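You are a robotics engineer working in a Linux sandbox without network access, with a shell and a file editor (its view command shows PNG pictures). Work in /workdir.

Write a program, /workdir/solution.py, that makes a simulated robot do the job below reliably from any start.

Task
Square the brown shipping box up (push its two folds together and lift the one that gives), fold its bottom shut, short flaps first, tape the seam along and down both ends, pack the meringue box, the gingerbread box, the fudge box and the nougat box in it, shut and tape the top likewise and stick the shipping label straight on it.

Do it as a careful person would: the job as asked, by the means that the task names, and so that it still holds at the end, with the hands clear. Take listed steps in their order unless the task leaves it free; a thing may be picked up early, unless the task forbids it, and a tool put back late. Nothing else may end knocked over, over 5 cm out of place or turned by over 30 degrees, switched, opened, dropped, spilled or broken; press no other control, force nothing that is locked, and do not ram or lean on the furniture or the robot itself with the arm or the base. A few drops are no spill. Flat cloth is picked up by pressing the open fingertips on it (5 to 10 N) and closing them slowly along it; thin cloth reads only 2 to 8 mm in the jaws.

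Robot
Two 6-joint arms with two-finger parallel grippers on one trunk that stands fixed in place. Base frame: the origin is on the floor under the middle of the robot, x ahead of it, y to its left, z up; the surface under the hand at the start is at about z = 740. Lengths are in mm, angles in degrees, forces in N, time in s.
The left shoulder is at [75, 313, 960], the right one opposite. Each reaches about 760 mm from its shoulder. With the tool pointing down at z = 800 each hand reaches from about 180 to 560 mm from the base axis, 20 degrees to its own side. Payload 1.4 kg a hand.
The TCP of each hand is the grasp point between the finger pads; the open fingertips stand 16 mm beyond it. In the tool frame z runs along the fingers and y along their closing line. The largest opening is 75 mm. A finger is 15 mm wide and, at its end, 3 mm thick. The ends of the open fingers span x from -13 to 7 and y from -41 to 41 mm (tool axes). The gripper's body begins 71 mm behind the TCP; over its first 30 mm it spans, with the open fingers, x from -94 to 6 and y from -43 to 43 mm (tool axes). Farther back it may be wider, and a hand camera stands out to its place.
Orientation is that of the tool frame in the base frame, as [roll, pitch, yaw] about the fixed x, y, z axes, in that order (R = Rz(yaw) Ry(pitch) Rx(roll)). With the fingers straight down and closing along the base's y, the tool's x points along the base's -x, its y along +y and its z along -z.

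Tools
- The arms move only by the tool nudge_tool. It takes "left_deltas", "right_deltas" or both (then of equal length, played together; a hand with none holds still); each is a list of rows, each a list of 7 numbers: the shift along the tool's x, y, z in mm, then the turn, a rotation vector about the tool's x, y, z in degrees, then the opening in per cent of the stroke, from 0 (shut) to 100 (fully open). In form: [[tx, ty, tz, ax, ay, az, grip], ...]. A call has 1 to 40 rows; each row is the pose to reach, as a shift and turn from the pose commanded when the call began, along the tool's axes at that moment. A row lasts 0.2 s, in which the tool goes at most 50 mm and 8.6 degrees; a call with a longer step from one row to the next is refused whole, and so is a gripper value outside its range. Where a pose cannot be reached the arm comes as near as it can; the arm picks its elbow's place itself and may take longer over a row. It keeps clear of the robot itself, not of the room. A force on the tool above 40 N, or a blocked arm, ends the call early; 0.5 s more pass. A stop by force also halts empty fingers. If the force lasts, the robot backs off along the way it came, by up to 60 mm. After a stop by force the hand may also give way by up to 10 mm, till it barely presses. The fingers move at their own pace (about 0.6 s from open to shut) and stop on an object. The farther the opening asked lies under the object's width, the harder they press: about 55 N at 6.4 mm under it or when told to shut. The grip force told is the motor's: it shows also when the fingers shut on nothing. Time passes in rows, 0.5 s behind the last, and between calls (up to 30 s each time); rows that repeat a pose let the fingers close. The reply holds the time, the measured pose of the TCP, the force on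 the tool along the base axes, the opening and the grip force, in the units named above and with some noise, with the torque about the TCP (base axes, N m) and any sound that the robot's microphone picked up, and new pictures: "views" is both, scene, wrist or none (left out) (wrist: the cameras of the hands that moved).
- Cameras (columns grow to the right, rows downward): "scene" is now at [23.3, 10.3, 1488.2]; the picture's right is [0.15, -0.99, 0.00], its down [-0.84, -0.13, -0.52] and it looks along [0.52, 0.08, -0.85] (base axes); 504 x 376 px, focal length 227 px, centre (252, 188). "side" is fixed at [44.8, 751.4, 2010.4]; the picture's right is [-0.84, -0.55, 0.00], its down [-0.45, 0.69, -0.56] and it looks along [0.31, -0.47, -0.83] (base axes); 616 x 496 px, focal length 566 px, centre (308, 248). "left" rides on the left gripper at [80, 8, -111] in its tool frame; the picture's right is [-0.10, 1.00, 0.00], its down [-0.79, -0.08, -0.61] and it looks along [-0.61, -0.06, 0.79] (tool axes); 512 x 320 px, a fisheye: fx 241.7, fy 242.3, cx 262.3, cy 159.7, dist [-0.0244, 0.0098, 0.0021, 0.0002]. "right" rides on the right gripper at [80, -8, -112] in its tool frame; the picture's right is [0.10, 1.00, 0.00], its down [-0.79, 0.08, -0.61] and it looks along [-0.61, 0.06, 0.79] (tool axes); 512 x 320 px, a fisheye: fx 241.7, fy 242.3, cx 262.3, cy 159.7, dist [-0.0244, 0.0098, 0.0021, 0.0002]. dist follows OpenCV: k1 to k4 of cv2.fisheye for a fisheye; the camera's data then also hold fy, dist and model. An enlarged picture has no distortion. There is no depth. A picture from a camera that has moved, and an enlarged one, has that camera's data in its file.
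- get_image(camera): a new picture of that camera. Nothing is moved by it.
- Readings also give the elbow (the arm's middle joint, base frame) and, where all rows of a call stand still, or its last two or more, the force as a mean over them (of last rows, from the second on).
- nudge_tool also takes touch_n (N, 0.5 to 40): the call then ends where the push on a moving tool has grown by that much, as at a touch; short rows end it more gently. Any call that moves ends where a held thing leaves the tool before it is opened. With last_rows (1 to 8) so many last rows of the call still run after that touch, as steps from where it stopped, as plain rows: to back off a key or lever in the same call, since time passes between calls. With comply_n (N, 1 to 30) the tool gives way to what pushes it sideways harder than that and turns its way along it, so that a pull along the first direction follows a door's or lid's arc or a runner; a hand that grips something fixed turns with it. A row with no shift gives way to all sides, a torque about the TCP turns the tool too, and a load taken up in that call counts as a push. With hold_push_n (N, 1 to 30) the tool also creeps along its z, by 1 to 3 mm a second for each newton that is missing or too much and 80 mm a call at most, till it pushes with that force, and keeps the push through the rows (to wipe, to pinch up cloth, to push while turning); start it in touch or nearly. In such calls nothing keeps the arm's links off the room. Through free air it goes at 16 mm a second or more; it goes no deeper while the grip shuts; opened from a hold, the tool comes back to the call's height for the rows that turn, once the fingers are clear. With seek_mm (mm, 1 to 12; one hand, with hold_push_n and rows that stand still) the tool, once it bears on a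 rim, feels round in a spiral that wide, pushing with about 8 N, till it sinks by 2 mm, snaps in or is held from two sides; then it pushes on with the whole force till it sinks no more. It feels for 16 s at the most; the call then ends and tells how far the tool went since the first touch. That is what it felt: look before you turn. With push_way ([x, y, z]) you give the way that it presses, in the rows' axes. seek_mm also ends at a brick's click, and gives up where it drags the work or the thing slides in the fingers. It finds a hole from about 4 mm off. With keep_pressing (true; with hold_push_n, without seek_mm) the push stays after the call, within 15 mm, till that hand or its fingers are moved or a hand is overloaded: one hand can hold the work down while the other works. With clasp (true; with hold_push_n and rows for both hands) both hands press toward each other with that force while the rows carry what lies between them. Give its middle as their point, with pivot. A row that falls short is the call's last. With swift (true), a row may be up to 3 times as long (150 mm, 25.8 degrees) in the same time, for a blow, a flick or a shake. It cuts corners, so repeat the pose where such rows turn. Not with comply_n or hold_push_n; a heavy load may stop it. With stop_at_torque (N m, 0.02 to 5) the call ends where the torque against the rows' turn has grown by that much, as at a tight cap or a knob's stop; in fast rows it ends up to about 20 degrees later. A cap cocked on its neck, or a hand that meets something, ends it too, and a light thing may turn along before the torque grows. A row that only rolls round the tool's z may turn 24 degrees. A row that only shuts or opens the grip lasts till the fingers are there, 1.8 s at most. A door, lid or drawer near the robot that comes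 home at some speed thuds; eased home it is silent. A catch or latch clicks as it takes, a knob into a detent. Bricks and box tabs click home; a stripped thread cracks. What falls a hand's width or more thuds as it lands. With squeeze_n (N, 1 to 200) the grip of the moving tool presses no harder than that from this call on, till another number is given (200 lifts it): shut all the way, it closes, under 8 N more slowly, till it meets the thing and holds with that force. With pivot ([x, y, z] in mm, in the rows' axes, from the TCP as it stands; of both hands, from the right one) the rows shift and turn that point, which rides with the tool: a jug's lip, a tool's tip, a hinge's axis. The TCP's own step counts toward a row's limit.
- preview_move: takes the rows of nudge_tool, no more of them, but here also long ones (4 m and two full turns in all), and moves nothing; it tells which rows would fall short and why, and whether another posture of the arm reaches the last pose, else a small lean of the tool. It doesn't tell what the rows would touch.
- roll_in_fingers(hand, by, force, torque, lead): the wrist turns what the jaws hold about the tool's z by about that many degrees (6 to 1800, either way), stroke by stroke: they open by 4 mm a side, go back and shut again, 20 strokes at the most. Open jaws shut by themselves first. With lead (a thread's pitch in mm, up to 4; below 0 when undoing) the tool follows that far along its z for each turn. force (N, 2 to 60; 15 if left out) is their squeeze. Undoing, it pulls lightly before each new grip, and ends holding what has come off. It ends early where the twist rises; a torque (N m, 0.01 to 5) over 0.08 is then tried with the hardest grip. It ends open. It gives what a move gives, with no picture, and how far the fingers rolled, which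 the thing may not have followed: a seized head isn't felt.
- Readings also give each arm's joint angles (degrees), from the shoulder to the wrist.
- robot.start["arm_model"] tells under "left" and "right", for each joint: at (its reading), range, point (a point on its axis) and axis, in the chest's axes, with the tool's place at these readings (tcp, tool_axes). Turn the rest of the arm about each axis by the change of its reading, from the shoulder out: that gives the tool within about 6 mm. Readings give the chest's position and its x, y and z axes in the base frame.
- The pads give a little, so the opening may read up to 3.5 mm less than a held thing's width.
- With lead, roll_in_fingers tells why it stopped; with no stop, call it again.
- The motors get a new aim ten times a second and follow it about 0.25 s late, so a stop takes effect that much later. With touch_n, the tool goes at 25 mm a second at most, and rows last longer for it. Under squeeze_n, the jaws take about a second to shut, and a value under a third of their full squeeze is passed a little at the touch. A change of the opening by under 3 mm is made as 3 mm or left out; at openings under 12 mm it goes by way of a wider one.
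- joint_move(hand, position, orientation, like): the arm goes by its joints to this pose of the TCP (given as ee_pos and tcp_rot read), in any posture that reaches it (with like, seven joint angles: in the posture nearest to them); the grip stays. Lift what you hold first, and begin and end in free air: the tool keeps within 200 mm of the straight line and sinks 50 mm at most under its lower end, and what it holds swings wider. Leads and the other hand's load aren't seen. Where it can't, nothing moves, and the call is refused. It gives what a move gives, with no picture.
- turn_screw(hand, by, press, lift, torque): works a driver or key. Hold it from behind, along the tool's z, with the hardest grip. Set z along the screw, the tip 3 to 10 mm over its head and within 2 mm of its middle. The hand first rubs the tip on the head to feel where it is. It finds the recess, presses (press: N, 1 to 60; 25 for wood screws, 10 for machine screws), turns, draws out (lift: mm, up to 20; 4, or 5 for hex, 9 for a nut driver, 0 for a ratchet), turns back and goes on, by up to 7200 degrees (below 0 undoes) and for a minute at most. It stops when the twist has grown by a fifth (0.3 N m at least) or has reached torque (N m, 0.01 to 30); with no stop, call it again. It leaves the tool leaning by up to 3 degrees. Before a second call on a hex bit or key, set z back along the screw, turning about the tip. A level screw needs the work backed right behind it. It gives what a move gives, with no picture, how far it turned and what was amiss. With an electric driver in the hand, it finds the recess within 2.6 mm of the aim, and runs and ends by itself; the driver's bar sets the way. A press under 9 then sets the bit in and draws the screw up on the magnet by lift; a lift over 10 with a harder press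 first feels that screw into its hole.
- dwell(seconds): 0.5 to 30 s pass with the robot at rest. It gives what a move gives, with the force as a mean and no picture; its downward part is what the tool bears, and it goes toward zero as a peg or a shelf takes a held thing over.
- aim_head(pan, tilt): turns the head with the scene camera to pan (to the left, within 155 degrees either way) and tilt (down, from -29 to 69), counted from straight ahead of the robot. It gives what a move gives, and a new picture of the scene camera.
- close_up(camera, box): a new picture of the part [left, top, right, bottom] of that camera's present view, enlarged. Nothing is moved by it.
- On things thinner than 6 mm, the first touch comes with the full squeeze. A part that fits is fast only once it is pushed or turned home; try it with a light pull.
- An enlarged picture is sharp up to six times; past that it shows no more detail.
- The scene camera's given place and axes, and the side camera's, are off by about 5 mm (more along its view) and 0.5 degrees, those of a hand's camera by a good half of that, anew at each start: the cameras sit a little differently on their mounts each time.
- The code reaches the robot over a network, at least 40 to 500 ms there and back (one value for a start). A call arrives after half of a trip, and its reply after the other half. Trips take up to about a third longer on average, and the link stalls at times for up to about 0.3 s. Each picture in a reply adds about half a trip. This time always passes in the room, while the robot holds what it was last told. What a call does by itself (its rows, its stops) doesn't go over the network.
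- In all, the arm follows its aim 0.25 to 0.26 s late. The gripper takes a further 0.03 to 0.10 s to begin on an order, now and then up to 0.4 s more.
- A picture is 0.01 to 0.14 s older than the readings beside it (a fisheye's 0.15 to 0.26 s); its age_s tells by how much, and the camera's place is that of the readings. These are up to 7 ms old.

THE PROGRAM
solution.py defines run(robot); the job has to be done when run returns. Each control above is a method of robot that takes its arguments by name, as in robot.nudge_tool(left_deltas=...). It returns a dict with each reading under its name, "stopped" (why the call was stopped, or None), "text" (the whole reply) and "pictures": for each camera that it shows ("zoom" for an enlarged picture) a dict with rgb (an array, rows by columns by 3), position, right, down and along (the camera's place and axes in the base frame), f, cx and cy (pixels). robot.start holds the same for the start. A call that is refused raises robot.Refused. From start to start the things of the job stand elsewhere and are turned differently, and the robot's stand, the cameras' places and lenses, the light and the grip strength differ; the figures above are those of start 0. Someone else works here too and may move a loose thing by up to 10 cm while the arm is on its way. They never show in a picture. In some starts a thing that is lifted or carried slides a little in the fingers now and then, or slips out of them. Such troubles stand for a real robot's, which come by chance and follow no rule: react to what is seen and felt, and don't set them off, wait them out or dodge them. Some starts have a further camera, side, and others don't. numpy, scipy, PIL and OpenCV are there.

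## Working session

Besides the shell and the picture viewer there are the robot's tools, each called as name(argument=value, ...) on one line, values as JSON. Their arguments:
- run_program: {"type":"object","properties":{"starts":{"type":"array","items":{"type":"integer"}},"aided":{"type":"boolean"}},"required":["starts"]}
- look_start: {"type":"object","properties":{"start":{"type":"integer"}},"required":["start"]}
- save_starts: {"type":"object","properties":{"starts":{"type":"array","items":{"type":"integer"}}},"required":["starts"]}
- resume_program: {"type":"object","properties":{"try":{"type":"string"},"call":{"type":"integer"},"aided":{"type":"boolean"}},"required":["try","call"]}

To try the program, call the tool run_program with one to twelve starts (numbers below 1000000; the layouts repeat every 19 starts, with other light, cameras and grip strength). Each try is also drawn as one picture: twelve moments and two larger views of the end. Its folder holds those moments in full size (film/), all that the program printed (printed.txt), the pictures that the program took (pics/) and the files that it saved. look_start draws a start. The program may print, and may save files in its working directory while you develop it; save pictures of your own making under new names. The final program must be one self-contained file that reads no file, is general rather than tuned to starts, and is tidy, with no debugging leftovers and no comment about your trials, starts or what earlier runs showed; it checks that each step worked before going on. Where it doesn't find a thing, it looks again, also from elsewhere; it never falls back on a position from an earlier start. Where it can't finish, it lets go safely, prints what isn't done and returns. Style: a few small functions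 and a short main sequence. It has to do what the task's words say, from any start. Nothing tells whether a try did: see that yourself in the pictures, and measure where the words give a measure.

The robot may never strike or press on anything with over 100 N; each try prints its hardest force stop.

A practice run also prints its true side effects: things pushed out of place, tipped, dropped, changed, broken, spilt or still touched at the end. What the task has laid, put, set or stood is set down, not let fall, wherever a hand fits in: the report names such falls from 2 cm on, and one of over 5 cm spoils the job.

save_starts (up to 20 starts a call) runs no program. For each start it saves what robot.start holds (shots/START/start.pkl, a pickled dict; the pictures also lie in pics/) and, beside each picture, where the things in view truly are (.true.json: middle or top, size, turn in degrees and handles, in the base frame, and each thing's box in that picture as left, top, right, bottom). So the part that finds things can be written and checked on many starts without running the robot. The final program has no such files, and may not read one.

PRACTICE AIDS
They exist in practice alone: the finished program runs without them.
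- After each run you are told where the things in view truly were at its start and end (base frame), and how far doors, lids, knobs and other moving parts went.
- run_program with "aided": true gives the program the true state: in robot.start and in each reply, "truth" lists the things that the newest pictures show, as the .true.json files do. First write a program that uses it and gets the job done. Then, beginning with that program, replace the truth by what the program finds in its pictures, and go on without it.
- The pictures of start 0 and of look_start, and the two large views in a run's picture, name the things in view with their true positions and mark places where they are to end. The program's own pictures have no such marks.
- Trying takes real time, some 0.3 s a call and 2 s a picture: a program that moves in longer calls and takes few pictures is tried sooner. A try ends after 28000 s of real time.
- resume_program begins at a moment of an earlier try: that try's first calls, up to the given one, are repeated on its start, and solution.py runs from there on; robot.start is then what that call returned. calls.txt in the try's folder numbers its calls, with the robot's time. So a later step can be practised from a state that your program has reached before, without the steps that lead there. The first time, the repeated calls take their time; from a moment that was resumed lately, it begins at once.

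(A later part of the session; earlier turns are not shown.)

```bash
cd /workdir && cat src/a_geom.py src/c_robot.py
```

```text
"""Square up, tape, pack, close and label a shipping box with two soft arms."""
from collections import namedtuple

import cv2
import numpy as np
from scipy.optimize import least_squares
from scipy.spatial.transform import Rotation

TABLE = 740.0
HANDS = ("left", "right")
X, Y, Z = np.eye(3)
CORNERS = np.array([(x, y, z) for x in (-1, 1) for y in (-1, 1) for z in (-1, 1)])


# ---------------------------------------------------------------- geometry

def unit(v):
    return np.asarray(v, float) / np.linalg.norm(v, axis=-1, keepdims=True)


def frame(origin=(0, 0, 0), axes=np.eye(3)):
    T = np.eye(4)
    T[:3, :3], T[:3, 3] = axes, origin
    return T


def shift(x=0.0, y=0.0, z=0.0):
    return frame((x, y, z))


def turn(axis, degrees, about=(0, 0, 0)):
    R = cv2.Rodrigues(np.radians(np.asarray(axis, float) * degrees))[0]
    return frame(about - R @ about, R)


def aim(origin, z, x):
    """The frame with this z axis and its x axis as near to x as can be."""
    z = unit(z)
    x = unit(x - z * (z @ x))
    return frame(origin, np.c_[x, np.cross(z, x), z])


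def at(T, points):
    return np.asarray(points, float) @ T[:3, :3].T + T[:3, 3]


def inv(T):
    return np.linalg.inv(T)


def rotvec(R):
    return Rotation.from_matrix(R[:3, :3]).as_rotvec(degrees=True)


def apart(A, B):
    """Distance and angle between two frames."""
    return np.linalg.norm(A[:3, 3] - B[:3, 3]), np.linalg.norm(rotvec(inv(A) @ B))


def between(A, B, t):
    T = A @ turn(rotvec(inv(A) @ B), t)
    T[:3, 3] = A[:3, 3] + (B[:3, 3] - A[:3, 3]) * t
    return T


def heading(v):
    return np.degrees(np.arctan2(v[1], v[0]))


def level(degrees):
    return turn(Z, degrees)[:3, 0]


def wrap(degrees, period=360):
    return (degrees + period / 2) % period - period / 2


def sin(degrees):
    return np.sin(np.radians(degrees))


def cos(degrees):
    return np.cos(np.radians(degrees))


def block(T, low, high):
    """A cuboid as (frame at its middle, half sizes), from its corners in the frame T."""
    low, high = np.array(low, float), np.array(high, float)
    return T @ frame((low + high) / 2), np.abs(high - low) / 2


def placed(T, blocks):
    return [(T @ B, half) for B, half in blocks]


# ---------------------------------------------------------------- the arms

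JOINTS = [0, 1, 3, 4, 5, 6]                           # the readings that belong to real joints
STIFFNESS = np.radians([80, 80, 80, 12, 12, 12]) * 1000  # N mm per degree
FRICTION = np.array([0.3, 0.9, 0.9, 0.9, 0.9, 0.7])   # degrees by which a joint trails its command
HOME = np.array([0.0, 0, 90, 0, 90, 0])               # upper arm upright, hand straight ahead
PARKED = np.array([-42.0, 0, 95, 75, 90, 0])
SHOWN = np.array([[26, 54, 48, 79, 90, 35], [-17, 40, 66, 75, 38, -102], [-27, 36, 70, 67, 42, 16],
                  [-39, 6, 125, 54, 45, 1], [1, 1, 103, 76, 90, 44], [8, -23, 131, 43, 36, -66],
                  [6, -43, 159, 13, 36, -87], [44, -10, 153, -38, 56, -68], [24, 21, 115, -27, 39, -56],
                  [20, 30, 90, 35, 50, -30]], float)   # postures in which the head sees both fingertips
TIP = 16.0                                            # a hand's frame lies this far beyond the TCP
FREE = np.zeros(3)
OTHER, WAYS = {"left": "right", "right": "left"}, {"left": 1, "right": -1}
ROOM = [block(np.eye(4), (100, -900, 0), (1000, 900, TABLE + 75)),   # what lies on the table, and the easel behind
        block(shift(630, 0, TABLE) @ turn(Y, 30), (0, -450, 0), (300, 450, 300))]
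TRUNK = [block(np.eye(4), (-100, -420, 0), (125, 420, 835)), block(np.eye(4), (-40, -35, 0), (30, 35, 1600)),
         *(block(shift(y=y), (0, -80, 0), (105, 80, 930)) for y in (-313, 313))]
BULK = np.array([(0, 0, -186, 85), (85, 0, -130, 40), (-45, 67, -102, 34), (-45, -67, -102, 34)])   # kept off the trunk


class Miss(Exception):
    """A step didn't work."""


def check(condition, trouble):
    if not condition:
        raise Miss(trouble)


def hand(tip, toward=0, pitch=90, roll=0, lean=0):
    """A hand frame whose fingers point along this heading and so far down, leaning to the right.

    Unrolled, the camera is below the hand; a roll of 90 takes it to the left.
    """
    return frame(tip) @ turn(Z, toward) @ turn(X, lean) @ turn(Y, 90 + pitch) @ turn(Z, roll)


def hand_blocks(T, opening=75):
    """The room that a hand takes up."""
    side = opening / 2
    return [block(T, low, high) for low, high in (
        ((-30, -side - 8, -35), (6, side + 8, 0)), ((-65, -side - 18, -60), (6, side + 18, -35)),
        ((-100, -side - 42, -125), (8, side + 42, -60)), ((-80, -36, -250), (0, 36, -125)),
        ((0, -25, -160), (112, 25, -105)))]


def hand_balls(opening):
    """Balls (x, y, z, radius) that cover a hand."""
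    finger = np.array([(0, 1, -4, 5), (-6, 3, -20, 9), (0, 5, -38, 7), (-31, 5, -39, 8), (-45, 8, -55, 10),
                       (-4, 12, -72, 11), (-85, 10, -82, 14)]) + (0, opening / 2, 0, 0)
    side = np.vstack([finger, (-80, 30, -105, 18), (-45, 30, -105, 18), (-10, 30, -105, 18)])
    return np.vstack([side, side * (1, -1, 1, 1), (-45, 0, -140, 40), (25, 0, -150, 10), (50, 0, -145, 10),
                      (88, 0, -130, 26)])


def carried(T, balls):
    return np.c_[at(T, balls[:, :3]), balls[:, 3]]


def clearance(balls, blocks):
    """The least gap between balls and blocks; below 0 where they overlap."""
    gaps = [np.inf]
    for T, half in blocks:
        d = np.abs((balls[:, :3] - T[:3, 3]) @ T[:3, :3]) - half
        gaps.append((np.linalg.norm(np.maximum(d, 0), axis=1) + np.minimum(d.max(1), 0) - balls[:, 3]).min())
    return min(gaps)


def easiest(options, trouble):
    """The earliest of the options that gives about as little trouble as any."""
    best = (np.inf, None)
    for i, option in enumerate(options):
        if best[0] > 8 * i / len(options):
            best = min(best, (trouble(option) + 8 * i / len(options), i))
    log("easiest", best[1], [o for o in options[best[1]] if np.ndim(o) == 0] if isinstance(options[0], tuple) else options[best[1]] if np.ndim(options[0]) == 0 else "", round(best[0], 1))
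    return options[best[1]]


class Arm:
    """One arm: its geometry, how far it truly is from its readings, and what it was last told."""

    def __init__(self, start, side):
        model, chest = start["arm_model"][side], np.array(start["chest position"])
        self.zero, self.limits = np.array(model["at"])[JOINTS], (np.array(model["range"])[JOINTS] + (1, -1)).T
        self.pivots, self.axes = np.array(model["point"])[JOINTS] + chest, unit(np.array(model["axis"])[JOINTS])
        self.tool = aim(model["tcp"] + chest, *np.array(model["tool_axes"])[[2, 0]])
        self.home = self.chain(HOME)
        self.error = np.zeros(9)                      # joint offsets and a shift of the shoulder
        self.read = self.goal = self.told = np.array(start[side + "_joint angles"])[JOINTS]
        self.lead, self.bias = np.zeros(6), np.zeros(6)
        self.push, self.trim, self.grip = np.zeros(3), np.zeros(3), 100.0
        self.camera = moved(inv(self.chain(self.read)[0]), start["pictures"][side])
        self.hold()

    def hold(self, name=None, grasp=np.eye(4), balls=(), load=(FREE, 0), point=FREE):
        """Note what the hand holds, and in which grasp.

        In the thing's frame, balls cover it, load is its middle and weight, and point where it pushes.
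        """
        self.thing, self.grasp, self.held = name, grasp, carried(inv(grasp), np.reshape(balls, (-1, 4)))
        self.load, self.point = (at(inv(grasp), load[0]), load[1]), at(inv(grasp), point)

    def chain(self, q):
        """The TCP's frame, the joints' places and their axes, as the robot reckons them."""
        T, pivots, axes = np.eye(4), [], []
        for pivot, axis, angle in zip(self.pivots, self.axes, q - self.zero):
            pivots.append(at(T, pivot))
            axes.append(T[:3, :3] @ axis)
            T = T @ turn(axis, angle, pivot)
        return T @ self.tool, np.array(pivots), np.array(axes)

    def pose(self, q):
        """Where the hand truly is at these readings."""
        return frame(self.error[6:]) @ self.chain(q + self.error[:6])[0] @ shift(z=TIP)

    def jacobian(self, q, point):
        """How far a point of the hand moves for a degree of each joint."""
        T, pivots, axes = self.chain(q + self.error[:6])
        return np.radians(np.cross(axes, at(T, TIP * Z + point) - pivots)).T

    def solve(self, T):
        """The readings that put the hand at T, and by how much T lies beyond the arm's length."""
        home, (base, shoulder, elbow, pitch, yaw, roll), axes = self.home
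        motion, hand_way = frame(-self.error[6:]) @ T @ inv(home @ shift(z=TIP)), axes[0, 2]
        wrist = at(motion, (yaw[0], roll[1], roll[2])) - base
        down, left, spin = Rotation.from_matrix((turn(Z, -heading(wrist)) @ motion)[:3, :3]).as_euler("YZX", True)
        upper, fore, span = (complex(v[0], v[2]) for v in (
            elbow - shoulder, pitch - elbow, (np.hypot(*wrist[:2]), 0, wrist[2]) + base - shoulder
            - (yaw - pitch)[0] * np.array([cos(down), 0, -sin(down)])))
        bend = np.arccos(np.clip((abs(span) ** 2 - abs(upper) ** 2 - abs(fore) ** 2) / abs(2 * upper * fore), -1, 1))
        first = np.angle((abs(upper) + abs(fore) * np.exp(-1j * bend)) * upper / span, True)
        second = np.degrees(bend) + np.angle(fore / upper, True)
        q = HOME + (hand_way * heading(wrist), first, second, down - first - second, -hand_way * left, hand_way * spin)
        return q - self.error[:6], max(abs(span) - abs(upper) - abs(fore) + 4, 0)

    def strain(self, path):
        """How ill a list of poses suits the arm: 0 if all are easy, over 14 if one can't be reached."""
        worst = 0
        for T in np.reshape(path, (-1, 4, 4)):
            q, beyond = self.solve(T)
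            room = np.minimum(q - self.limits[0], self.limits[1] - q).min()
            gap = clearance(carried(T, BULK), TRUNK)
            worst = max(worst, beyond + max(13 - room, 0) + max(-gap, 0))
        return worst

    def give(self, q):
        """How far the soft joints must be told beyond q to bear the load and push as wanted."""
        middle, weight = self.load
        return np.degrees(self.push @ self.jacobian(q, self.point) + weight * self.jacobian(q, middle)[2]) / STIFFNESS

    def firmer(self, most):
        """The push, up to most, that takes up the better part of what the tip lags behind its goal."""
        J = self.jacobian(self.goal, self.point)
        softness = J * np.degrees(1 / STIFFNESS) @ J.T + np.eye(3)
        push = self.push + 0.8 * np.linalg.solve(softness, at(self.pose(self.goal) - self.pose(self.read), self.point))
        return push * min(1, most / (np.linalg.norm(push) + 1e-9))

    def catch_up(self, force, most):
        """Trim the push, up to most, by what the tip lags behind its goal across the force; returns that lag."""
        J = self.jacobian(self.goal, self.point)
        across = np.eye(3) - np.outer(force, force) / (force @ force + 1e-9)
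        lag = across @ at(self.pose(self.goal) - self.pose(self.read), self.point)
        self.trim = across @ (self.trim + 0.7 * np.linalg.solve(J * np.degrees(1 / STIFFNESS) @ J.T + np.eye(3), lag))
        self.trim *= min(1, most / (np.linalg.norm(self.trim) + 1e-9))
        return np.linalg.norm(lag)

    def command(self, q):
        """The command that brings the arm to q, ahead of it by the joints' friction."""
        self.lead, self.goal = np.clip(self.lead + 6 * (q - self.goal), -FRICTION, FRICTION), q
        return np.clip(q + self.lead + self.bias + self.give(q), *self.limits)

    def balls(self, q, opening=None):
        T, pivots, _ = self.chain(q + self.error[:6])
        links = np.vstack([np.linspace(pivots[1:3], pivots[2:4], 7).reshape(-1, 3), pivots[4:]])
        own = carried(T @ shift(z=TIP), np.vstack([hand_balls(0.75 * self.grip if opening is None else opening), self.held]))
        return carried(frame(self.error[6:]), np.vstack([np.c_[links, np.full(len(links), 44)], own]))

    def blocks(self):
        pivots = self.chain(self.read + self.error[:6])[1] + self.error[6:]
        links = [block(aim(a, b - a, X + Y), (-42, -42, -35), (42, 42, np.linalg.norm(b - a) + 35))
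                 for a, b in zip(pivots[1:5], pivots[2:])]
        return links + hand_blocks(self.pose(self.read), 0.75 * self.grip)


class Rig:
    """The robot, moved by true poses of its fingertips."""

    def __init__(self, robot):
        self.robot, self.last = robot, robot.start
        self.arms = {side: Arm(robot.start, side) for side in HANDS}
        self.camera, self.camera_error = robot.start["pictures"]["scene"], np.eye(4)
        self.places, self.shapes, self.rooms = {}, {}, {}   # by name, a thing's frame, its shape and the blocks round it
        self.sounds, self.berths = "", list(BERTHS)

    def remember(self, name, T, shape, room=None):
        self.places[name], self.shapes[name], self.rooms[name] = T, shape, placed(T, room or shape.solids)
        return T

    def around(self, *but):
        """The blocks round the things on the table."""
        return [b for name, blocks in self.rooms.items() if name not in but for b in blocks]

    def note(self, reply):
        self.last = reply
        self.sounds += "".join(line for line in reply["text"].splitlines() if "heard" in line)
        for side, arm in self.arms.items():
            arm.read = np.array(reply[side + "_joint angles"])[JOINTS]
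        return reply

    def pose(self, side):
        return self.arms[side].pose(self.arms[side].read)

    def goal(self, side):
        return self.arms[side].pose(self.arms[side].goal)

    def opening(self, side):
        return self.last[side + "_opening"]

    def anchor(self, side):
        """Tell the arm to stay where it is, so that its command is known."""
        arm = self.arms[side]
        q = arm.read
        T = arm.chain(q)[0]
        angles = Rotation.from_matrix(T[:3, :3]).as_euler("xyz", degrees=True)
        self.note(self.robot.joint_move(hand=side, position=T[:3, 3].tolist(), orientation=angles.tolist()))
        arm.told = arm.goal = q
        arm.lead, arm.bias, arm.push = np.zeros(6), np.zeros(6), np.zeros(3)

    def play(self, commands, **options):
        """Send equally long lists of joint commands as rows, split where a step is too long."""
        rows = {side: [] for side in commands}
        for step in zip(*commands.values()):
            ends = {side: ((rows[side] or [self.arms[side].told])[-1], q) for side, q in zip(commands, step)}
            size = max(np.max(np.array(apart(*map(self.arms[side].pose, pair))) / (46, 7.8))
                       for side, pair in ends.items())
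            for side, (a, b) in ends.items():
                rows[side] += list(np.linspace(a, b, int(size) + 2)[1:])
        for first in range(0, len(rows[side]), 40):
            deltas = {}
            for side in rows:
                arm, part = self.arms[side], rows[side][first:first + 40]
                base = inv(arm.chain(arm.told)[0])
                deltas[side + "_deltas"] = [[*D[:3, 3].tolist(), *rotvec(D).tolist(), arm.grip]
                                            for D in (base @ arm.chain(q)[0] for q in part)]
                arm.told = part[-1]
            reply = self.note(self.robot.nudge_tool(**deltas, **options))
            if reply["stopped"] or "short" in reply["text"]:
                log("STOP", reply["stopped"], [line for line in reply["text"].splitlines() if "short" in line])
                for side in rows:
                    self.anchor(side)
                return check(not reply["stopped"], reply["stopped"])

    def move(self, paths, speed=150, push=None):
        """Take the hands through their lists of poses, straight from one to the next, at speed mm/s.

        push gives for a hand the force that its tip is to exert by the end of the first leg.
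        """
        paths = {side: [self.goal(side), *np.reshape(path, (-1, 4, 4))] for side, path in paths.items()}
        commands = {side: [] for side in paths}
        for leg in zip(*(zip(path, path[1:]) for path in paths.values())):
            size = max(max(far, 5 * angle) for far, angle in (apart(*ends) for ends in leg))
            count = max(int(size / (0.2 * speed)) + 1, 4 if push else 1)
            for side, ends in zip(paths, leg):
                arm = self.arms[side]
                pushes = np.linspace(arm.push, (push or {}).get(side, arm.push), count + 1)
                for i in range(1, count + 1):
                    q, miss = arm.solve(between(*ends, i / count))
                    if miss > 2 or (q < arm.limits[0]).any() or (q > arm.limits[1]).any():
                        unreach(side, round(miss), q)
                    q = np.clip(q, *arm.limits)
                    arm.push = pushes[i]
                    commands[side].append(arm.command(q))
            push = None
        self.play(commands)

    def reach(self, poses, forces=None, most=6, within=3, speed=40):
        """Move to poses, pushing up to most newtons harder till the tips are within so many mm of them.

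        forces gives for a hand the force with which it bears on the work: that way the work stops it.
        """
        forces = {side: np.array((forces or {}).get(side, FREE), float) for side in poses}
        for _ in range(4):
            self.move(poses, speed, {side: forces[side] + self.arms[side].trim for side in poses})
            if max([self.arms[side].catch_up(forces[side], most) for side in poses]) < within:
                return True
        return False

    def touch(self, poses):
        """Lower the hands step by step till they stall on what lies at about these poses; returns how far above those."""
        heights, before = {}, dict.fromkeys(poses, np.inf)
        for z in range(-4, -35, -6):
            going = {side: T for side, T in poses.items() if side not in heights}
            self.move({side: [shift(z=z) @ T] * 2 for side, T in going.items()}, 30)
            for side, T in going.items():
                height = self.pose(side)[2, 3] - T[2, 3]
                if height > z + 7 and height > before[side] - 2:
                    heights[side] = height
                before[side] = height
            if len(heights) == len(poses):
                self.move({side: shift(z=heights[side]) @ T for side, T in poses.items()}, 30)
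                log("touch", z, {side: round(float(h), 1) for side, h in heights.items()})
                return heights
        raise Miss("the fingers touch nothing")

    def bear(self, poses, forces):
        """Push on what lies at about these poses, and stay where that stops the hands; returns their shifts from the poses."""
        self.move(poses, 30, {side: forces[side] * Z / 2 for side in poses})
        self.move({side: [T] * 2 for side, T in poses.items()}, 30, forces)
        shifts = {side: frame(self.pose(side)[:3, 3] - T[:3, 3]) for side, T in poses.items()}
        log("bear", {side: S[:3, 3] for side, S in shifts.items()})
        self.move({side: shifts[side] @ T for side, T in poses.items()}, 30)
        return shifts

    def ease(self, paths, speed=60):
        """Move, and stop pushing."""
        for side in paths:
            self.arms[side].trim = FREE
        self.move(paths, speed, dict.fromkeys(paths, FREE))

    def trouble(self, side, poses, blocks, opening):
        """How ill these poses suit the arm, and how much too near to the blocks they take it."""
        arm = self.arms[side]
        gap = min(clearance(arm.balls(arm.solve(T)[0], opening), blocks) for T in poses)
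        return arm.strain(poses) + max(12 - gap, 0)

    def swing(self, postures):
        """Take the arms to these joint angles, each joint at an even pace."""
        count = int(max(np.abs(q - self.arms[side].goal).max() for side, q in postures.items()) / 6) + 1
        steps = {side: np.linspace(self.arms[side].goal, q, count + 1)[1:] for side, q in postures.items()}
        self.play({side: [self.arms[side].command(q) for q in steps[side]] for side in steps})

    def route(self, side, end):
        """Joint angles on the way to end that keep clear of the things, the other arm and the trunk."""
        arm, other = self.arms[side], self.arms[OTHER[side]]
        blocks, others = ROOM + self.around(), other.balls(other.goal)

        def gap(q):
            balls = arm.balls(q)
            to_other = np.linalg.norm(balls[:, None, :3] - others[:, :3], axis=2) - balls[:, 3:] - others[:, 3]
            return min(clearance(balls, blocks), to_other.min() - 10, clearance(balls[13:], TRUNK) - 5)

        def steps(vias):
            stops = [arm.goal, *vias, end]
            return np.vstack([np.linspace(a, b, int(np.abs(b - a).max() / 5) + 2)[1:] for a, b in zip(stops, stops[1:])])

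        def cost(vias):
            path = steps(vias)
            gone = np.cumsum(np.abs(np.diff(path, axis=0, prepend=[arm.goal]))[:, :4].max(1))
            wanted = np.minimum(30, np.minimum(first + gone, last + gone[-1] - gone)) - 3
            return sum(max(want - gap(q), 0) for want, q in zip(wanted, path)), len(path)

        first, last, random = gap(arm.goal), gap(end), np.random.default_rng(0)
        line, best = np.linspace(arm.goal, end, 6)[[1, 4]], ((np.inf, 0), None)
        for i in range(150):
            vias = line - 9 * i * np.array([0, 1, 0, -0.5, 0, 0]) if i < 5 else best[1] + random.normal(0, 7, (2, 6))
            vias = np.clip(vias, *arm.limits)
            best = min(best, (cost(vias), vias), key=lambda b: b[0][0] + b[0][1] / 4)
            if best[0][0] < 4:
                break
        if i > 5: log("route", side, i, best[0], first, last)
        return steps(best[1])

    def travel(self, targets):
        """Take each hand in turn through free air to a pose, or to joint angles."""
        for side, target in targets.items():
            arm = self.arms[side]
            if np.ndim(target) == 2 and arm.strain(target) > 13: unreach(side, "travel", *arm.solve(target))
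            end = np.clip(arm.solve(target)[0] if np.ndim(target) == 2 else target, *arm.limits)
            arm.push = arm.trim = FREE
            self.play({side: [arm.command(q) for q in self.route(side, end)]})

    def park(self, *sides):
        self.travel({side: PARKED for side in sides or HANDS if np.abs(self.arms[side].goal - PARKED).max() > 1})

    def withdraw(self):
        """Stop pushing, let go of all that isn't carried, lift the hands clear and park them."""
        for side, arm in sorted(self.arms.items(), key=lambda item: bool(item[1].thing)):
            if np.abs(arm.goal - PARKED).max() > 1:
                self.anchor(side)
                if self.opening(side) < 8 and arm.thing != LABEL:
                    arm.hold()
                if not arm.thing:
                    self.grip({side: min(self.opening(side) + 12, 75)})
                T = self.pose(side)
                T = T @ shift(z=-50 * (T[2, 2] > -0.65 and not arm.thing))
                self.ease({side: [T, shift(z=150) @ T]})
                self.park(side)

    def settle(self, *sides):
        """In free air, correct the commands till the hands stand where they should."""
        for _ in range(4):
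            commands = {}
            for side in sides:
                arm = self.arms[side]
                miss = arm.goal - arm.read
                if apart(self.pose(side), self.goal(side))[0] > 1.5 or np.abs(miss).max() > 0.7:
                    off = np.abs(miss) > 0.15
                    lead = np.where(off, FRICTION * np.sign(miss), arm.lead)
                    q = arm.told + off * (miss + 0.8 * (lead - arm.lead) * (lead * arm.lead <= 0))
                    arm.lead, arm.bias = lead, q - arm.goal - lead - arm.give(arm.goal)
                    commands[side] = [np.clip(q, *arm.limits)] * 2
            if not commands:
                return
            self.play(commands)

    def grip(self, openings, squeeze=200):
        """Open or shut the fingers to so many millimetres."""
        for side, opening in openings.items():
            self.arms[side].grip = float(np.clip(opening / 0.75, 0, 100))
        self.play({side: [self.arms[side].told] * 4 for side in openings}, squeeze_n=squeeze)

    def rest(self, seconds=0.6):
        self.note(self.robot.dwell(seconds=seconds))

    def look(self, point, radius, side=None):
        """A close-up of what lies within radius of a point, from the head or from the hand on one side."""
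        point, error, view = np.array(point, float), self.camera_error, moved(self.camera_error, self.camera)
        if side:
            arm, tcp = self.arms[side], self.pose(side) @ shift(z=-TIP)
            error, view = tcp @ inv(arm.chain(arm.read)[0]), moved(tcp, arm.camera)
        size, pixel = np.array(view["rgb"].shape[1::-1]), project(view, point)
        half = np.minimum(size / size[1] * radius * scale(view, point), size / 2).astype(int)
        if side:
            off = (pixel - size / 2) / view["f"]
            pixel = size / 2 + view["f"] * unit(off) * np.arctan(np.linalg.norm(off))
        middle = np.clip(pixel, half, size - half).astype(int)
        reply = self.robot.close_up(camera=side or "scene", box=np.r_[middle - half, middle + half].tolist())
        return moved(error, reply["pictures"]["zoom"])

    def blocks(self):
        """The parts of the robot that may hide something from the head."""
        return [block(np.eye(4), (0, -420, 0), (168, 420, 835))] + [b for arm in self.arms.values() for b in arm.blocks()]


# ---------------------------------------------------------------- calibration

def finger_corners(side, opening):
    """The corners of the last 36 mm of a finger in the hand's frame: four at its tip, then four behind."""
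    section = np.array([[5, 0, 0], [-6, 0, 0], [5, 2.5, 0], [-6, 2, 0],
                        [5.5, 0, -36], [-37, 0, -36], [5.5, 9.5, -36], [-37, 9, -36]])
    return (section + (0, opening / 2, 0)) * (1, side, 1)


def finger_match(picture, corners, reach):
    """How well a dark finger with these corners fits, for every shift of up to reach pixels."""
    pixels = project(picture, corners)
    low = np.floor(pixels.min(0)).astype(int) - 8
    size = np.ceil(pixels.max(0)).astype(int) + 8 - low
    shape, root = np.zeros(size[::-1] * 3, np.uint8), np.ones(size[::-1], np.uint8)
    cv2.fillConvexPoly(shape, cv2.convexHull((((pixels - low) * 3 + 1) * 16).astype(np.int32)), 255, shift=4)
    cv2.fillConvexPoly(root, cv2.convexHull((pixels[4:] - low).astype(np.int32)), 0)
    shape = cv2.GaussianBlur(cv2.resize(shape, tuple(size), interpolation=cv2.INTER_AREA) / 255, (0, 0), 1)
    weight = np.clip(cv2.distanceTransform(root, cv2.DIST_L2, 3) / 8 - 0.5, 0, 1)
    outline = (-np.dstack(np.gradient(shape)) * weight[..., None]).astype(np.float32)
    slope = np.dstack(np.gradient(cv2.GaussianBlur(np.log(picture["rgb"].max(2) + np.float32(10)), (0, 0), 0.8)))
    slope /= np.linalg.norm(slope, axis=2, keepdims=True) + 0.1
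    window = cv2.warpAffine(slope, np.c_[np.eye(2), reach - low], tuple(size + 2 * reach))
    return cv2.matchTemplate(window, outline, cv2.TM_CCORR) / np.linalg.norm(outline, axis=2).sum()


def find_fingertips(picture, T, opening, reach, slack):
    """The pixels of both fingertips, sought within reach mm of the pose T; None if they don't show."""
    reach, slack = (int(mm * scale(picture, T[:3, 3])) for mm in (reach, slack))
    fingers = [at(T, finger_corners(side, opening)) for side in (-1, 1)]
    fits = [finger_match(picture, corners, reach + slack) for corners in fingers]
    both = sum(cv2.dilate(fit, np.ones((2 * slack + 1,) * 2)) for fit in fits)[slack:-slack, slack:-slack]
    u, v = cv2.minMaxLoc(cv2.GaussianBlur(both, (0, 0), 2))[3]
    peaks = [cv2.minMaxLoc(fit[v:v + 2 * slack + 1, u:u + 2 * slack + 1]) for fit in fits]
    if min(peak[1] for peak in peaks) < 0.33:
        return None
    return np.array([project(picture, corners[:4].mean(0)) + peak[3] + (u, v) - reach - slack
                     for corners, peak in zip(fingers, peaks)])


def fit_arm(arm, views):
    """Find an arm's errors from (readings, opening, picture) views of its fingertips; True if they agree."""
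    def misses(error):
        arm.error, found = error, []
        for q, opening, picture, pixels in seen:
            tips = at(arm.pose(q), [finger_corners(side, opening)[:4].mean(0) for side in (-1, 1)])
            miss = (project(picture, tips) - pixels) / scale(picture, tips[0])
            found += [miss.mean(0), (miss[0] - miss[1]) / 0.6]
        return np.concatenate(found + [error / (1, 1.5, 1.5, 4, 3, 3, 20, 10, 8)])

    for reach, slack in ((38, 5), (12, 3), (4, 2)):
        seen = [(q, opening, picture, find_fingertips(picture, arm.pose(q), opening, reach, slack))
                for q, opening, picture in views]
        seen = [view for view in seen if view[3] is not None]
        fit = least_squares(misses, arm.error, loss="soft_l1")
        arm.error = fit.x
    log("cal", len(seen), fit.fun[:-9].std(), fit.x)
    return len(seen) >= 6 and np.median(np.abs(fit.fun)) < 1.5


def calibrate(rig, side):
    """Show a hand to the head in several postures, and learn how far it is from its readings."""
    views = []
    rig.grip({side: 75})
    for q in SHOWN:
        rig.swing({side: q})
        rig.rest()
        views.append((rig.arms[side].read, rig.opening(side), rig.look(rig.pose(side)[:3, 3], 80)))
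    rig.swing({side: PARKED})
    check(fit_arm(rig.arms[side], views), f"the {side} fingertips can't be made out")
```

```bash
cd /workdir && cat src/e_square.py src/f_clasp.py src/g_flaps.py
```

```text
# ---------------------------------------------------------------- squaring up

SKEWS = (3, 90, 20, 50, 84, 96, 72, 61, 40, 30, 11)
LEDGE = 60.0     # where along the near edge the lower long flap is pinned


def pin(bench, out, z, pitch, lean):
    """The left hand's shut tips at the upper short flap's near edge."""
    return bench @ hand((CARD - BRIM - out, LEDGE, z), 0, pitch, 90, -lean)


def fork(bench, skew, along, pitch, lean):
    """The right hand with the right fold between its open fingers."""
    fold = np.array([along, -SLOT - 2 * SHORT * cos(skew), 2 * SHORT * sin(skew) + 2 * CARD])
    behind = np.interp(skew, (3, 90, 120, 150), (2, 3, 11, 24))
    return bench @ hand(fold - (0, behind, 14), pitch=pitch, lean=lean) @ shift(y=7.5 / sin(lean))


def pin_trouble(rig, bench, way=(66, 5)):
    return rig.trouble("left", [pin(bench, 20, 7, *way), pin(bench, -14, 12, *way)], rig.around(BOX), 0)


def fork_trouble(rig, bench, stages, way=(-15, 80, 20)):
    forks = [fork(bench @ shift(y=y), skew, *way) for y, skew in stages]
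    return rig.trouble("right", forks, rig.around(BOX), 15 / sin(way[2]))


def forking(rig, bench, stages, alongs):
    """Where along the fold and how steeply the right hand best forks it; the fingers are set for that."""
    ways = [(along, pitch, lean) for lean in (24, 16) for pitch in (85, 78, 70, 92, 62, 54) for along in alongs]
    way = easiest(ways, lambda way: fork_trouble(rig, bench, stages, way))
    rig.grip({"left": 0, "right": 15 / sin(way[2])})
    return way


def make_room(rig, bench):
    """Slide the flat box to where both hands can get at it, unless it lies so; returns its bench frame."""
    def trouble(spot):
        gaps = [clearance(carried(between(bench, spot, t), rim), rig.around(BOX)) for t in (0, 0.3, 0.6, 1)]
        forks = min(fork_trouble(rig, spot, [(-10, 2), (-142, 138)], (along, 74, 24)) for along in (-40, 0))
        stop = rig.trouble("left", [spot @ hand((-15, FOLD + 14, 0), 0, 74)], rig.around(BOX), 0)
        return pin_trouble(rig, spot) + forks + stop + 2 * (min(gaps[0], 12) - min(*gaps, 12))

    def presser(T, z=0):
        return T @ hand((10, -10, 13 + z), 0, 72)

    rim = np.pad(dotted(oblong(BRIM, FOLD, 8), 20)[0], ((0, 0), (0, 1)))
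    spots = [shift(x, bench[1, 3] + y, TABLE) @ turn(Z, yaw) for x in (405, 430, 455, 480) if x > min(bench[0, 3], 420)
             for y in range(-60, 61, 10) for yaw in (-8, 0, 8, 16)]
    spot = easiest(sorted(spots, key=lambda spot: np.dot(apart(spot, shift(435, bench[1, 3] / 2, TABLE)), (1, 3))), trouble)
    log("room", spot[:2, 3], heading(spot[:3, 0]), round(trouble(bench)), round(trouble(spot)))
    if trouble(bench) < trouble(spot) + 4 and abs(heading(bench[:3, 0])) < 20:
        return bench
    side = easiest(HANDS, lambda side: rig.trouble(side, [presser(bench, 90), presser(bench), presser(spot, 90)], rig.around(BOX), 75))
    rig.grip({side: 75})
    rig.travel({side: presser(bench, 90)})
    rig.move({side: presser(bench, 20)})
    confirm(rig, BOX)
    height = rig.touch({side: presser(bench)})[side]
    rig.move({side: presser(bench, height)}, 30, {side: -6 * Z})
    rig.reach({side: presser(spot, height)}, {side: -6 * Z}, within=4)
    dev(rig, "slid!")
    rig.ease({side: [rig.pose(side), shift(z=90) @ rig.pose(side)]})
    rig.remember(BOX, spot, lying(3))
    rig.park()
    return find_lying(rig, (3,))[0]


def pin_ledge(rig, bench, way, top):
    """From the top of the flat box, bring the left tips round onto the lower flap where it juts out."""
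    aim_below = 3.5
    for depth in (8, 15, 22):
        rig.move({"left": [pin(bench, 2 - depth, top + 9, *way), pin(bench, 26 - depth, top + 9, *way),
                           pin(bench, 26 - depth, top - aim_below, *way)]}, 40)
        rig.settle("left")
        rig.move({"left": pin(bench, -depth, top - aim_below, *way)}, 25)
        log("at", at(inv(bench), rig.pose("left")[:3, 3]) - (CARD - BRIM - 0, LEDGE, top))
        sunk = 8 - rig.touch({"left": pin(bench, -depth, top - 8, *way)})["left"]
        log("sunk", sunk)
        if 4 < sunk < 8.7:
            return rig.bear({"left": rig.pose("left")}, {"left": -12 * Z})
        aim_below += 2 * np.sign(6 - sunk)
    raise Miss("the fingers find no hold on the lower flap")


def prise(rig, bench):
    """Take the folds off their dead centre: hold the lower layer down, push the right fold in and lift it."""
    pinning = easiest([(pitch, lean) for pitch in (60, 66, 71) for lean in (5, 15)], lambda way: pin_trouble(rig, bench, way))
    way, left = forking(rig, bench, [(-10, 2), (0, 36)], (-40, -15, 15)), bench[:3, 1]
    landing = {"left": pin(bench, -14, 12.5, *pinning), "right": fork(bench @ shift(y=-10), 2, *way)}
    rig.travel({side: shift(z=100) @ T for side, T in landing.items()})
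    rig.move({side: shift(z=22) @ T for side, T in landing.items()})
    confirm(rig, BOX)
    rig.settle(*HANDS)
    heights = rig.touch(landing)
    pin_ledge(rig, bench, pinning, 12.5 + heights["left"])
    level = shift(z=heights["right"]) @ bench
    level = rig.bear({"right": fork(level, 2, *way)}, {"right": 6 * left - 3 * Z})["right"] @ level
    dev(rig, "pinned")
    for skew, speed, push in ((7, 15, 6), (15, 30, 5), (25, 50, 4), (38, 50, 4)):
        rig.move({"right": fork(level, skew, *way)}, speed, {"right": push * left})
        dev(rig, "up%d" % skew)
    rig.rest(6)
    dev(rig, "held!")
    rig.move({"right": fork(level, 15, *way)}, 60, {"right": left})
    off = fork(level @ shift(y=-8), 12, *way)
    rig.ease({"left": [rig.goal("left"), shift(z=100) @ rig.goal("left") @ shift(z=-20)], "right": [off, shift(z=100) @ off]}, 80)
    rig.park()


def erect(rig, bench, first):
    """Push the folds together, lift the right one and take it past square, since the card springs back."""
    def slide(skew):
        return 2 * SHORT * (cos(min(first, 85)) - cos(min(skew, 85)))

    def stop(skew, way=None):
        along, pitch = way or stopping
        tip = (along, FOLD + 2 - slide(skew), np.interp(skew, (15, 30, 55), (0, 8, 13)))
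        return levels["left"] @ hand(tip, pitch=pitch, lean=-np.interp(skew, (20, 85, 115), (0, 33, 53)))

    def lifter(skew):
        return fork(levels["right"] @ shift(y=-slide(skew)), skew, *way)

    left, levels = bench[:3, 1], dict.fromkeys(HANDS, bench)
    ways = [(along, pitch) for pitch in (85, 78, 70, 92, 62, 54) for along in (-15, 10, -38, 35)]
    stopping = easiest(ways, lambda way: rig.trouble(
        "left", [frame(12 * left) @ stop(first, way), stop(55, way), stop(115, way)], rig.around(BOX), 0))
    way = forking(rig, bench, [(-9, first), (-slide(90), 90), (-slide(90), 138)], (-15, 10, -38, 35))
    beside = {"left": frame(12 * left) @ stop(first), "right": frame(-9 * left) @ lifter(first)}
    rig.travel({side: shift(z=100) @ T for side, T in beside.items()})
    rig.move({side: shift(z=22) @ T for side, T in beside.items()})
    confirm(rig, BOX)
    rig.settle(*HANDS)
    rig.move({"right": shift(z=-3) @ beside["right"]}, 40)
    if first < 25:
        levels["left"] = shift(z=rig.touch({"left": beside["left"]})["left"]) @ bench
    slips = rig.bear({"left": stop(first), "right": shift(z=-3) @ lifter(first)}, {"left": -4 * left - 2 * Z, "right": 4 * left})
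    levels = {side: frame(left * (slips[side][:3, 3] @ left)) @ levels[side] for side in HANDS}
    dev(rig, "squeeze")
    for skew in (skew for skew in (12, 25, 40, 55, 70, 85, 100, 115) if skew > first):
        ahead, down = np.interp(skew, (100, 115), (4, 3)), np.interp(skew, (12, 70, 100, 115), (0, 2, 4, 6))
        rig.move({"left": stop(skew), "right": lifter(skew)}, 60, {"left": -ahead * left, "right": ahead * left - down * Z})
        dev(rig, "th%d" % skew)
        if skew == 25:
            check(find_lying(rig, (25, 15, 4))[1] > 4, "the folds don't give")
    rig.move({"right": lifter(115)}, push={"right": left - 7 * Z})
    rig.ease({"left": [stop(115) @ shift(z=-10), shift(z=20) @ stop(115) @ shift(z=-60)]}, 100)
    rig.remember(BOX, bench @ shift(y=-slide(90)), lying(115))
    rig.park("left")
    for skew, down in ((125, 5), (140, 3)):
        rig.move({"right": lifter(skew)}, 60, {"right": 0.5 * left - down * Z})
    rig.rest(22)
    dev(rig, "held!")
    rig.ease({"right": [lifter(125), lifter(110), lifter(95), frame(40 * Z - 40 * left) @ lifter(90)]})
    rig.remember(BOX, rig.places[BOX], lying(90))
    rig.park()


def square_up(rig):
    bench, skew = find_lying(rig, SKEWS)
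    if skew < 10:
        prise(rig, make_room(rig, bench))
        bench, skew = find_lying(rig, (12, 3, 7, 17, 23))
        check(skew > 5, "the folds stay flat")
    if skew < 80:
        erect(rig, bench, skew)
        check(find_lying(rig, SKEWS)[1] > 80, "the box doesn't stay square")

# ---------------------------------------------------------------- turning the box

def upend(rig, hold, half, landing, sweep, roll):
    """Clasp the box between shut tips off its middle and lift it, so that it swings round under them.

    hold and landing are frames midway between the tips, which are half apart from them along y;
    sweep is how far the box's corners lie from there, and roll how far it rolls on over the edge that lands first.
    """
    def tips(T, tilt, gap=0):
        return {side: T @ shift(y=way * (half + CARD + 2 + gap)) @ turn(Y, tilt) @ hand((0, 0, 0), -45 * way, 0)
                for side, way in WAYS.items()}

    def carry(T, tilt, force, speed, height=None):
        T = T if height is None else shift(z=TABLE + height - T[2, 3]) @ T
        rig.move(tips(T, tilt), speed, {side: -way * force * T[:3, 1] for side, way in WAYS.items()})

    first = easiest((45, 55, 35, 65), lambda tilt: max(
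        rig.trouble(side, [T], rig.around(BOX), 0) for side, T in tips(hold, tilt, 20).items()))
    rig.grip(dict.fromkeys(HANDS, 0))
    rig.travel({side: shift(z=70) @ T for side, T in tips(hold, first, 35).items()})
    confirm(rig, BOX)
    rig.move(tips(hold, first, 20), 100)
    rig.settle(*HANDS)
    carry(hold, first, 0, 40)
    carry(hold, first, 7, 40)
    dev(rig, "clasp")
    above = landing @ shift(-roll)
    carry(between(hold, above, 0.3), 45, 7, 40, sweep - 25)
    dev(rig, "lift!")
    carry(between(hold, above, 0.6), 45, 7, 25, sweep + 12)
    rig.rest(2)
    carry(above, 72, 6, 40, sweep + 12)
    dev(rig, "turned!")
    carry(between(above, landing, 0.2), 72, 6, 30, sweep - 3)
    carry(landing, 72, 6, 30, sweep - 3 - roll / 3)
    dev(rig, "lower")
    carry(shift(z=-6) @ landing, 72, 5, 30)
    dev(rig, "down")
    carry(shift(z=-3) @ landing, 72, 0, 60)
    rig.move(tips(landing, 72, 25), 60)
    rig.move({side: shift(z=70) @ T for side, T in tips(landing, 60, 60).items()})


def stand_up(rig):
    """Stand the squared box on its top flaps."""
    bench, skew = find_lying(rig, (90, 84, 96))
    spot = station(rig, *FOLDING)
    spot[2, 3] = TABLE + BRIM
    upend(rig, bench @ shift(-33, SHORT * (1 - cos(skew)), SHORT + CARD), LONG, spot @ shift(z=33), 185, 20)
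    rig.remember(BOX, spot, standing(OPEN, OPEN), [box_room()])
    rig.park()
    find_box(rig, OPEN, OPEN)


def turn_over(rig):
    """Turn the box end over end, from its open flaps onto its taped bottom."""
    seat, _ = find_box(rig, OPEN, SHUT)
    spot, across = station(rig, TAPING[0] - 25, TAPING[1]) @ shift(z=LID - BRIM), turn(Z, -90)
    upend(rig, seat @ across @ shift(-25, 0, -37), SHORT, spot @ across @ shift(25, 0, 39), 167, 75)
    rig.remember(BOX, spot @ shift(y=-25), standing(OPEN, SHUT), [box_room()])
    rig.park()
    find_box(rig, SHUT, OPEN)

# ---------------------------------------------------------------- the flaps

FAR, NEAR, UPRIGHT = (2, 84, 22), (0, 84, 22), (0, 25, 62)   # pinches: the wall, how far left of its middle, how steep


def pinching(seat, pinch, angle=0, out=0, above=0):
    """The left hand on a long flap that is folded by this angle."""
    wall, along, pitch = pinch
    return seat @ STANDING @ flap_frame(wall, angle) @ hand(((wall - 1) * (along + out), 0, 52 + above), 90 * wall, pitch)


def take_flap(rig, seat, pinch, angle):
    rig.grip({"left": 36})
    rig.travel({"left": pinching(seat, pinch, angle, 15, 55)})
    rig.settle("left")
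    rig.move({"left": pinching(seat, pinch, angle)}, 50)
    rig.settle("left")
    rig.grip({"left": 0})
    dev(rig, "pinch %.1f" % rig.opening("left"))
    check(1.2 < rig.opening("left") < 7, "the fingers missed the flap")


def bend(rig, seat, pinch, first):
    """Roll a pinched long flap in as far as the arm allows; returns that angle."""
    angle = next((a for a in range(78, 54, -4) if rig.arms["left"].strain(pinching(seat, pinch, a)) < 9), 54)
    rig.move({"left": [pinching(seat, pinch, a) for a in np.linspace(first, angle, 6)]}, 60, {"left": -5 * Z})
    dev(rig, "bent %d" % angle)
    return angle


def leave_flap(rig, seat, pinch, angle):
    rig.ease({"left": pinching(seat, pinch, angle)})
    rig.grip({"left": 26})
    off = pinching(seat, pinch, angle, 32, 12) if pinch != UPRIGHT else pinching(seat, pinch, angle, 10, 25)
    rig.move({"left": [off, shift(z=55) @ pinching(seat, pinch, angle / 2, 35, 20)]}, 100)


def drag(rig, seat, spot, pinch, angle):
    """Drag the box to a spot by its pinched flap, and let go."""
    rig.ease({"left": [shift(z=8) @ pinching(between(seat, spot, t), pinch, angle) for t in np.linspace(0, 1, 5)]}, 50)
    rig.reach({"left": pinching(spot, pinch, angle)}, most=4)
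    dev(rig, "moved!")
    leave_flap(rig, spot, pinch, angle)
    rig.remember(BOX, spot, rig.shapes[BOX], [box_room()])
    rig.park()


def bring_box(rig, place, lower, *uppers):
    """Find the box, and drag it to a station unless it is there; returns its seat and its flaps' angles."""
    for _ in range(3):
        seat, upper = find_box(rig, lower, *uppers)
        spot, angle = station(rig, *place), upper[0]
        if angle > 75 or (np.abs((spot - seat)[:2, 3]) < (18, 28)).all() and apart(seat, spot)[1] < 7:
            return seat, upper
        pinch = NEAR if angle > 25 else UPRIGHT
        take_flap(rig, seat, pinch, angle)
        drag(rig, seat, spot, pinch, angle)
    raise Miss("the box can't be brought to its place")


def fold_short(rig, lower):
    """Fold both short flaps together, so that their pushes cancel, and hold them far in till the creases set."""
    def hands(angle, gap=0):
        return {side: seat @ hand(at(STANDING @ flap_frame(wall, angle), (0, -CARD - gap, 58)), 0, pitch, lean=lean)
                for side, wall, pitch, lean in (("left", 3, 68, -26), ("right", 1, 60, 26))}

    seat, upper = bring_box(rig, FOLDING, lower, OPEN, TUCKED)
    first = max(min(upper[1::2]), 0)
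    rig.grip(dict.fromkeys(HANDS, 0))
    rig.travel({side: shift(z=55) @ T for side, T in hands(first, 18).items()})
    confirm(rig, BOX)
    rig.move(hands(first, 18), 100)
    rig.settle(*HANDS)
    rig.move(hands(first), 40)
    angles = [first] + [a for a in (10, 20, 30, 45, 60, 75, 90, 105, 120, 132, 136) if a > first]
    for before, angle in zip(angles, angles[1:]):
        swivels = {side: turn(way * seat[:3, 0], angle - before) for side, way in WAYS.items()}
        rig.move(hands(angle), 40, {side: at(swivels[side], rig.arms[side].firmer(9)) for side in HANDS})
        if angle in (30, 90, 120): dev(rig, "f%d" % angle)
    rig.rest(15)
    dev(rig, "held!")
    rig.ease(hands(96), 40)
    rig.move({side: frame(way * 60 * seat[:3, 1] + 130 * Z) @ rig.goal(side) for side, way in WAYS.items()})
    rig.park()
    check(min(find_box(rig, lower, OPEN, TUCKED)[1][1::2]) > 68, "the short flaps don't stay in")


def crease_far(rig, seat, angle):
    """Crease the far long flap, while the right hand keeps the short flaps from jamming it."""
    holder = seat @ hand((-22, 0, DEEP - 4), 0, 60)
    rig.travel({"right": shift(z=25) @ holder @ shift(z=-100)})
    confirm(rig, BOX)
    rig.move({"right": shift(z=10) @ holder @ shift(z=-40)})
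    rig.settle("right")
    rig.reach({"right": holder})
    take_flap(rig, seat, FAR, angle)
    angle = bend(rig, seat, FAR, angle)
    rig.ease({"right": shift(z=45) @ holder @ shift(z=-60)}, 120)
    rig.move({"left": pinching(seat, FAR, 0.6 * angle)}, 40, {"left": FREE})
    leave_flap(rig, seat, FAR, 0.6 * angle)
    rig.park()


def crease_near(rig, seat, upper):
    """Crease the near long flap, while the right hand keeps the far one flat; then drag the box to where it is taped."""
    def presser(angle, gap=0):
        return seat @ hand(at(STANDING @ flap_frame(2, angle), (-10, -CARD - gap, 60)), 0, 55)

    take_flap(rig, seat, NEAR, upper[0])
    rig.travel({"right": shift(z=45) @ presser(upper[2])})
    rig.settle("right")
    rig.move({"right": presser(upper[2])}, 40)
    rig.move({"right": [presser(angle) for angle in np.linspace(upper[2], 90, 4)]}, 40, {"right": -7 * Z})
    rig.reach({"right": presser(90)}, {"right": -11 * Z})
    dev(rig, "flat!")
    angle = bend(rig, seat, NEAR, upper[0])
    rig.move({"right": presser(90)}, 40, {"right": -5 * Z})
    rig.ease({"right": [presser(70), presser(52, 5), presser(52, 5) @ shift(z=-80)]})
    dev(rig, "rightoff")
    rig.rest(5)
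    drag(rig, seat, station(rig, *TAPING), NEAR, 0.6 * angle)


def fold_long(rig, lower):
    seat, upper = bring_box(rig, FOLDING, lower, TUCKED, HALF, CREASED)
    rig.grip({"right": 75})
    if upper[2] < 28:
        crease_far(rig, seat, upper[2])
        seat, upper = bring_box(rig, FOLDING, lower, TUCKED, HALF)
        check(upper[2] > 28, "the far long flap doesn't stay in")
    crease_near(rig, seat, upper)
    check(min(find_box(rig, lower, HALF, CREASED)[1]) > 28, "the near long flap doesn't stay in")
```

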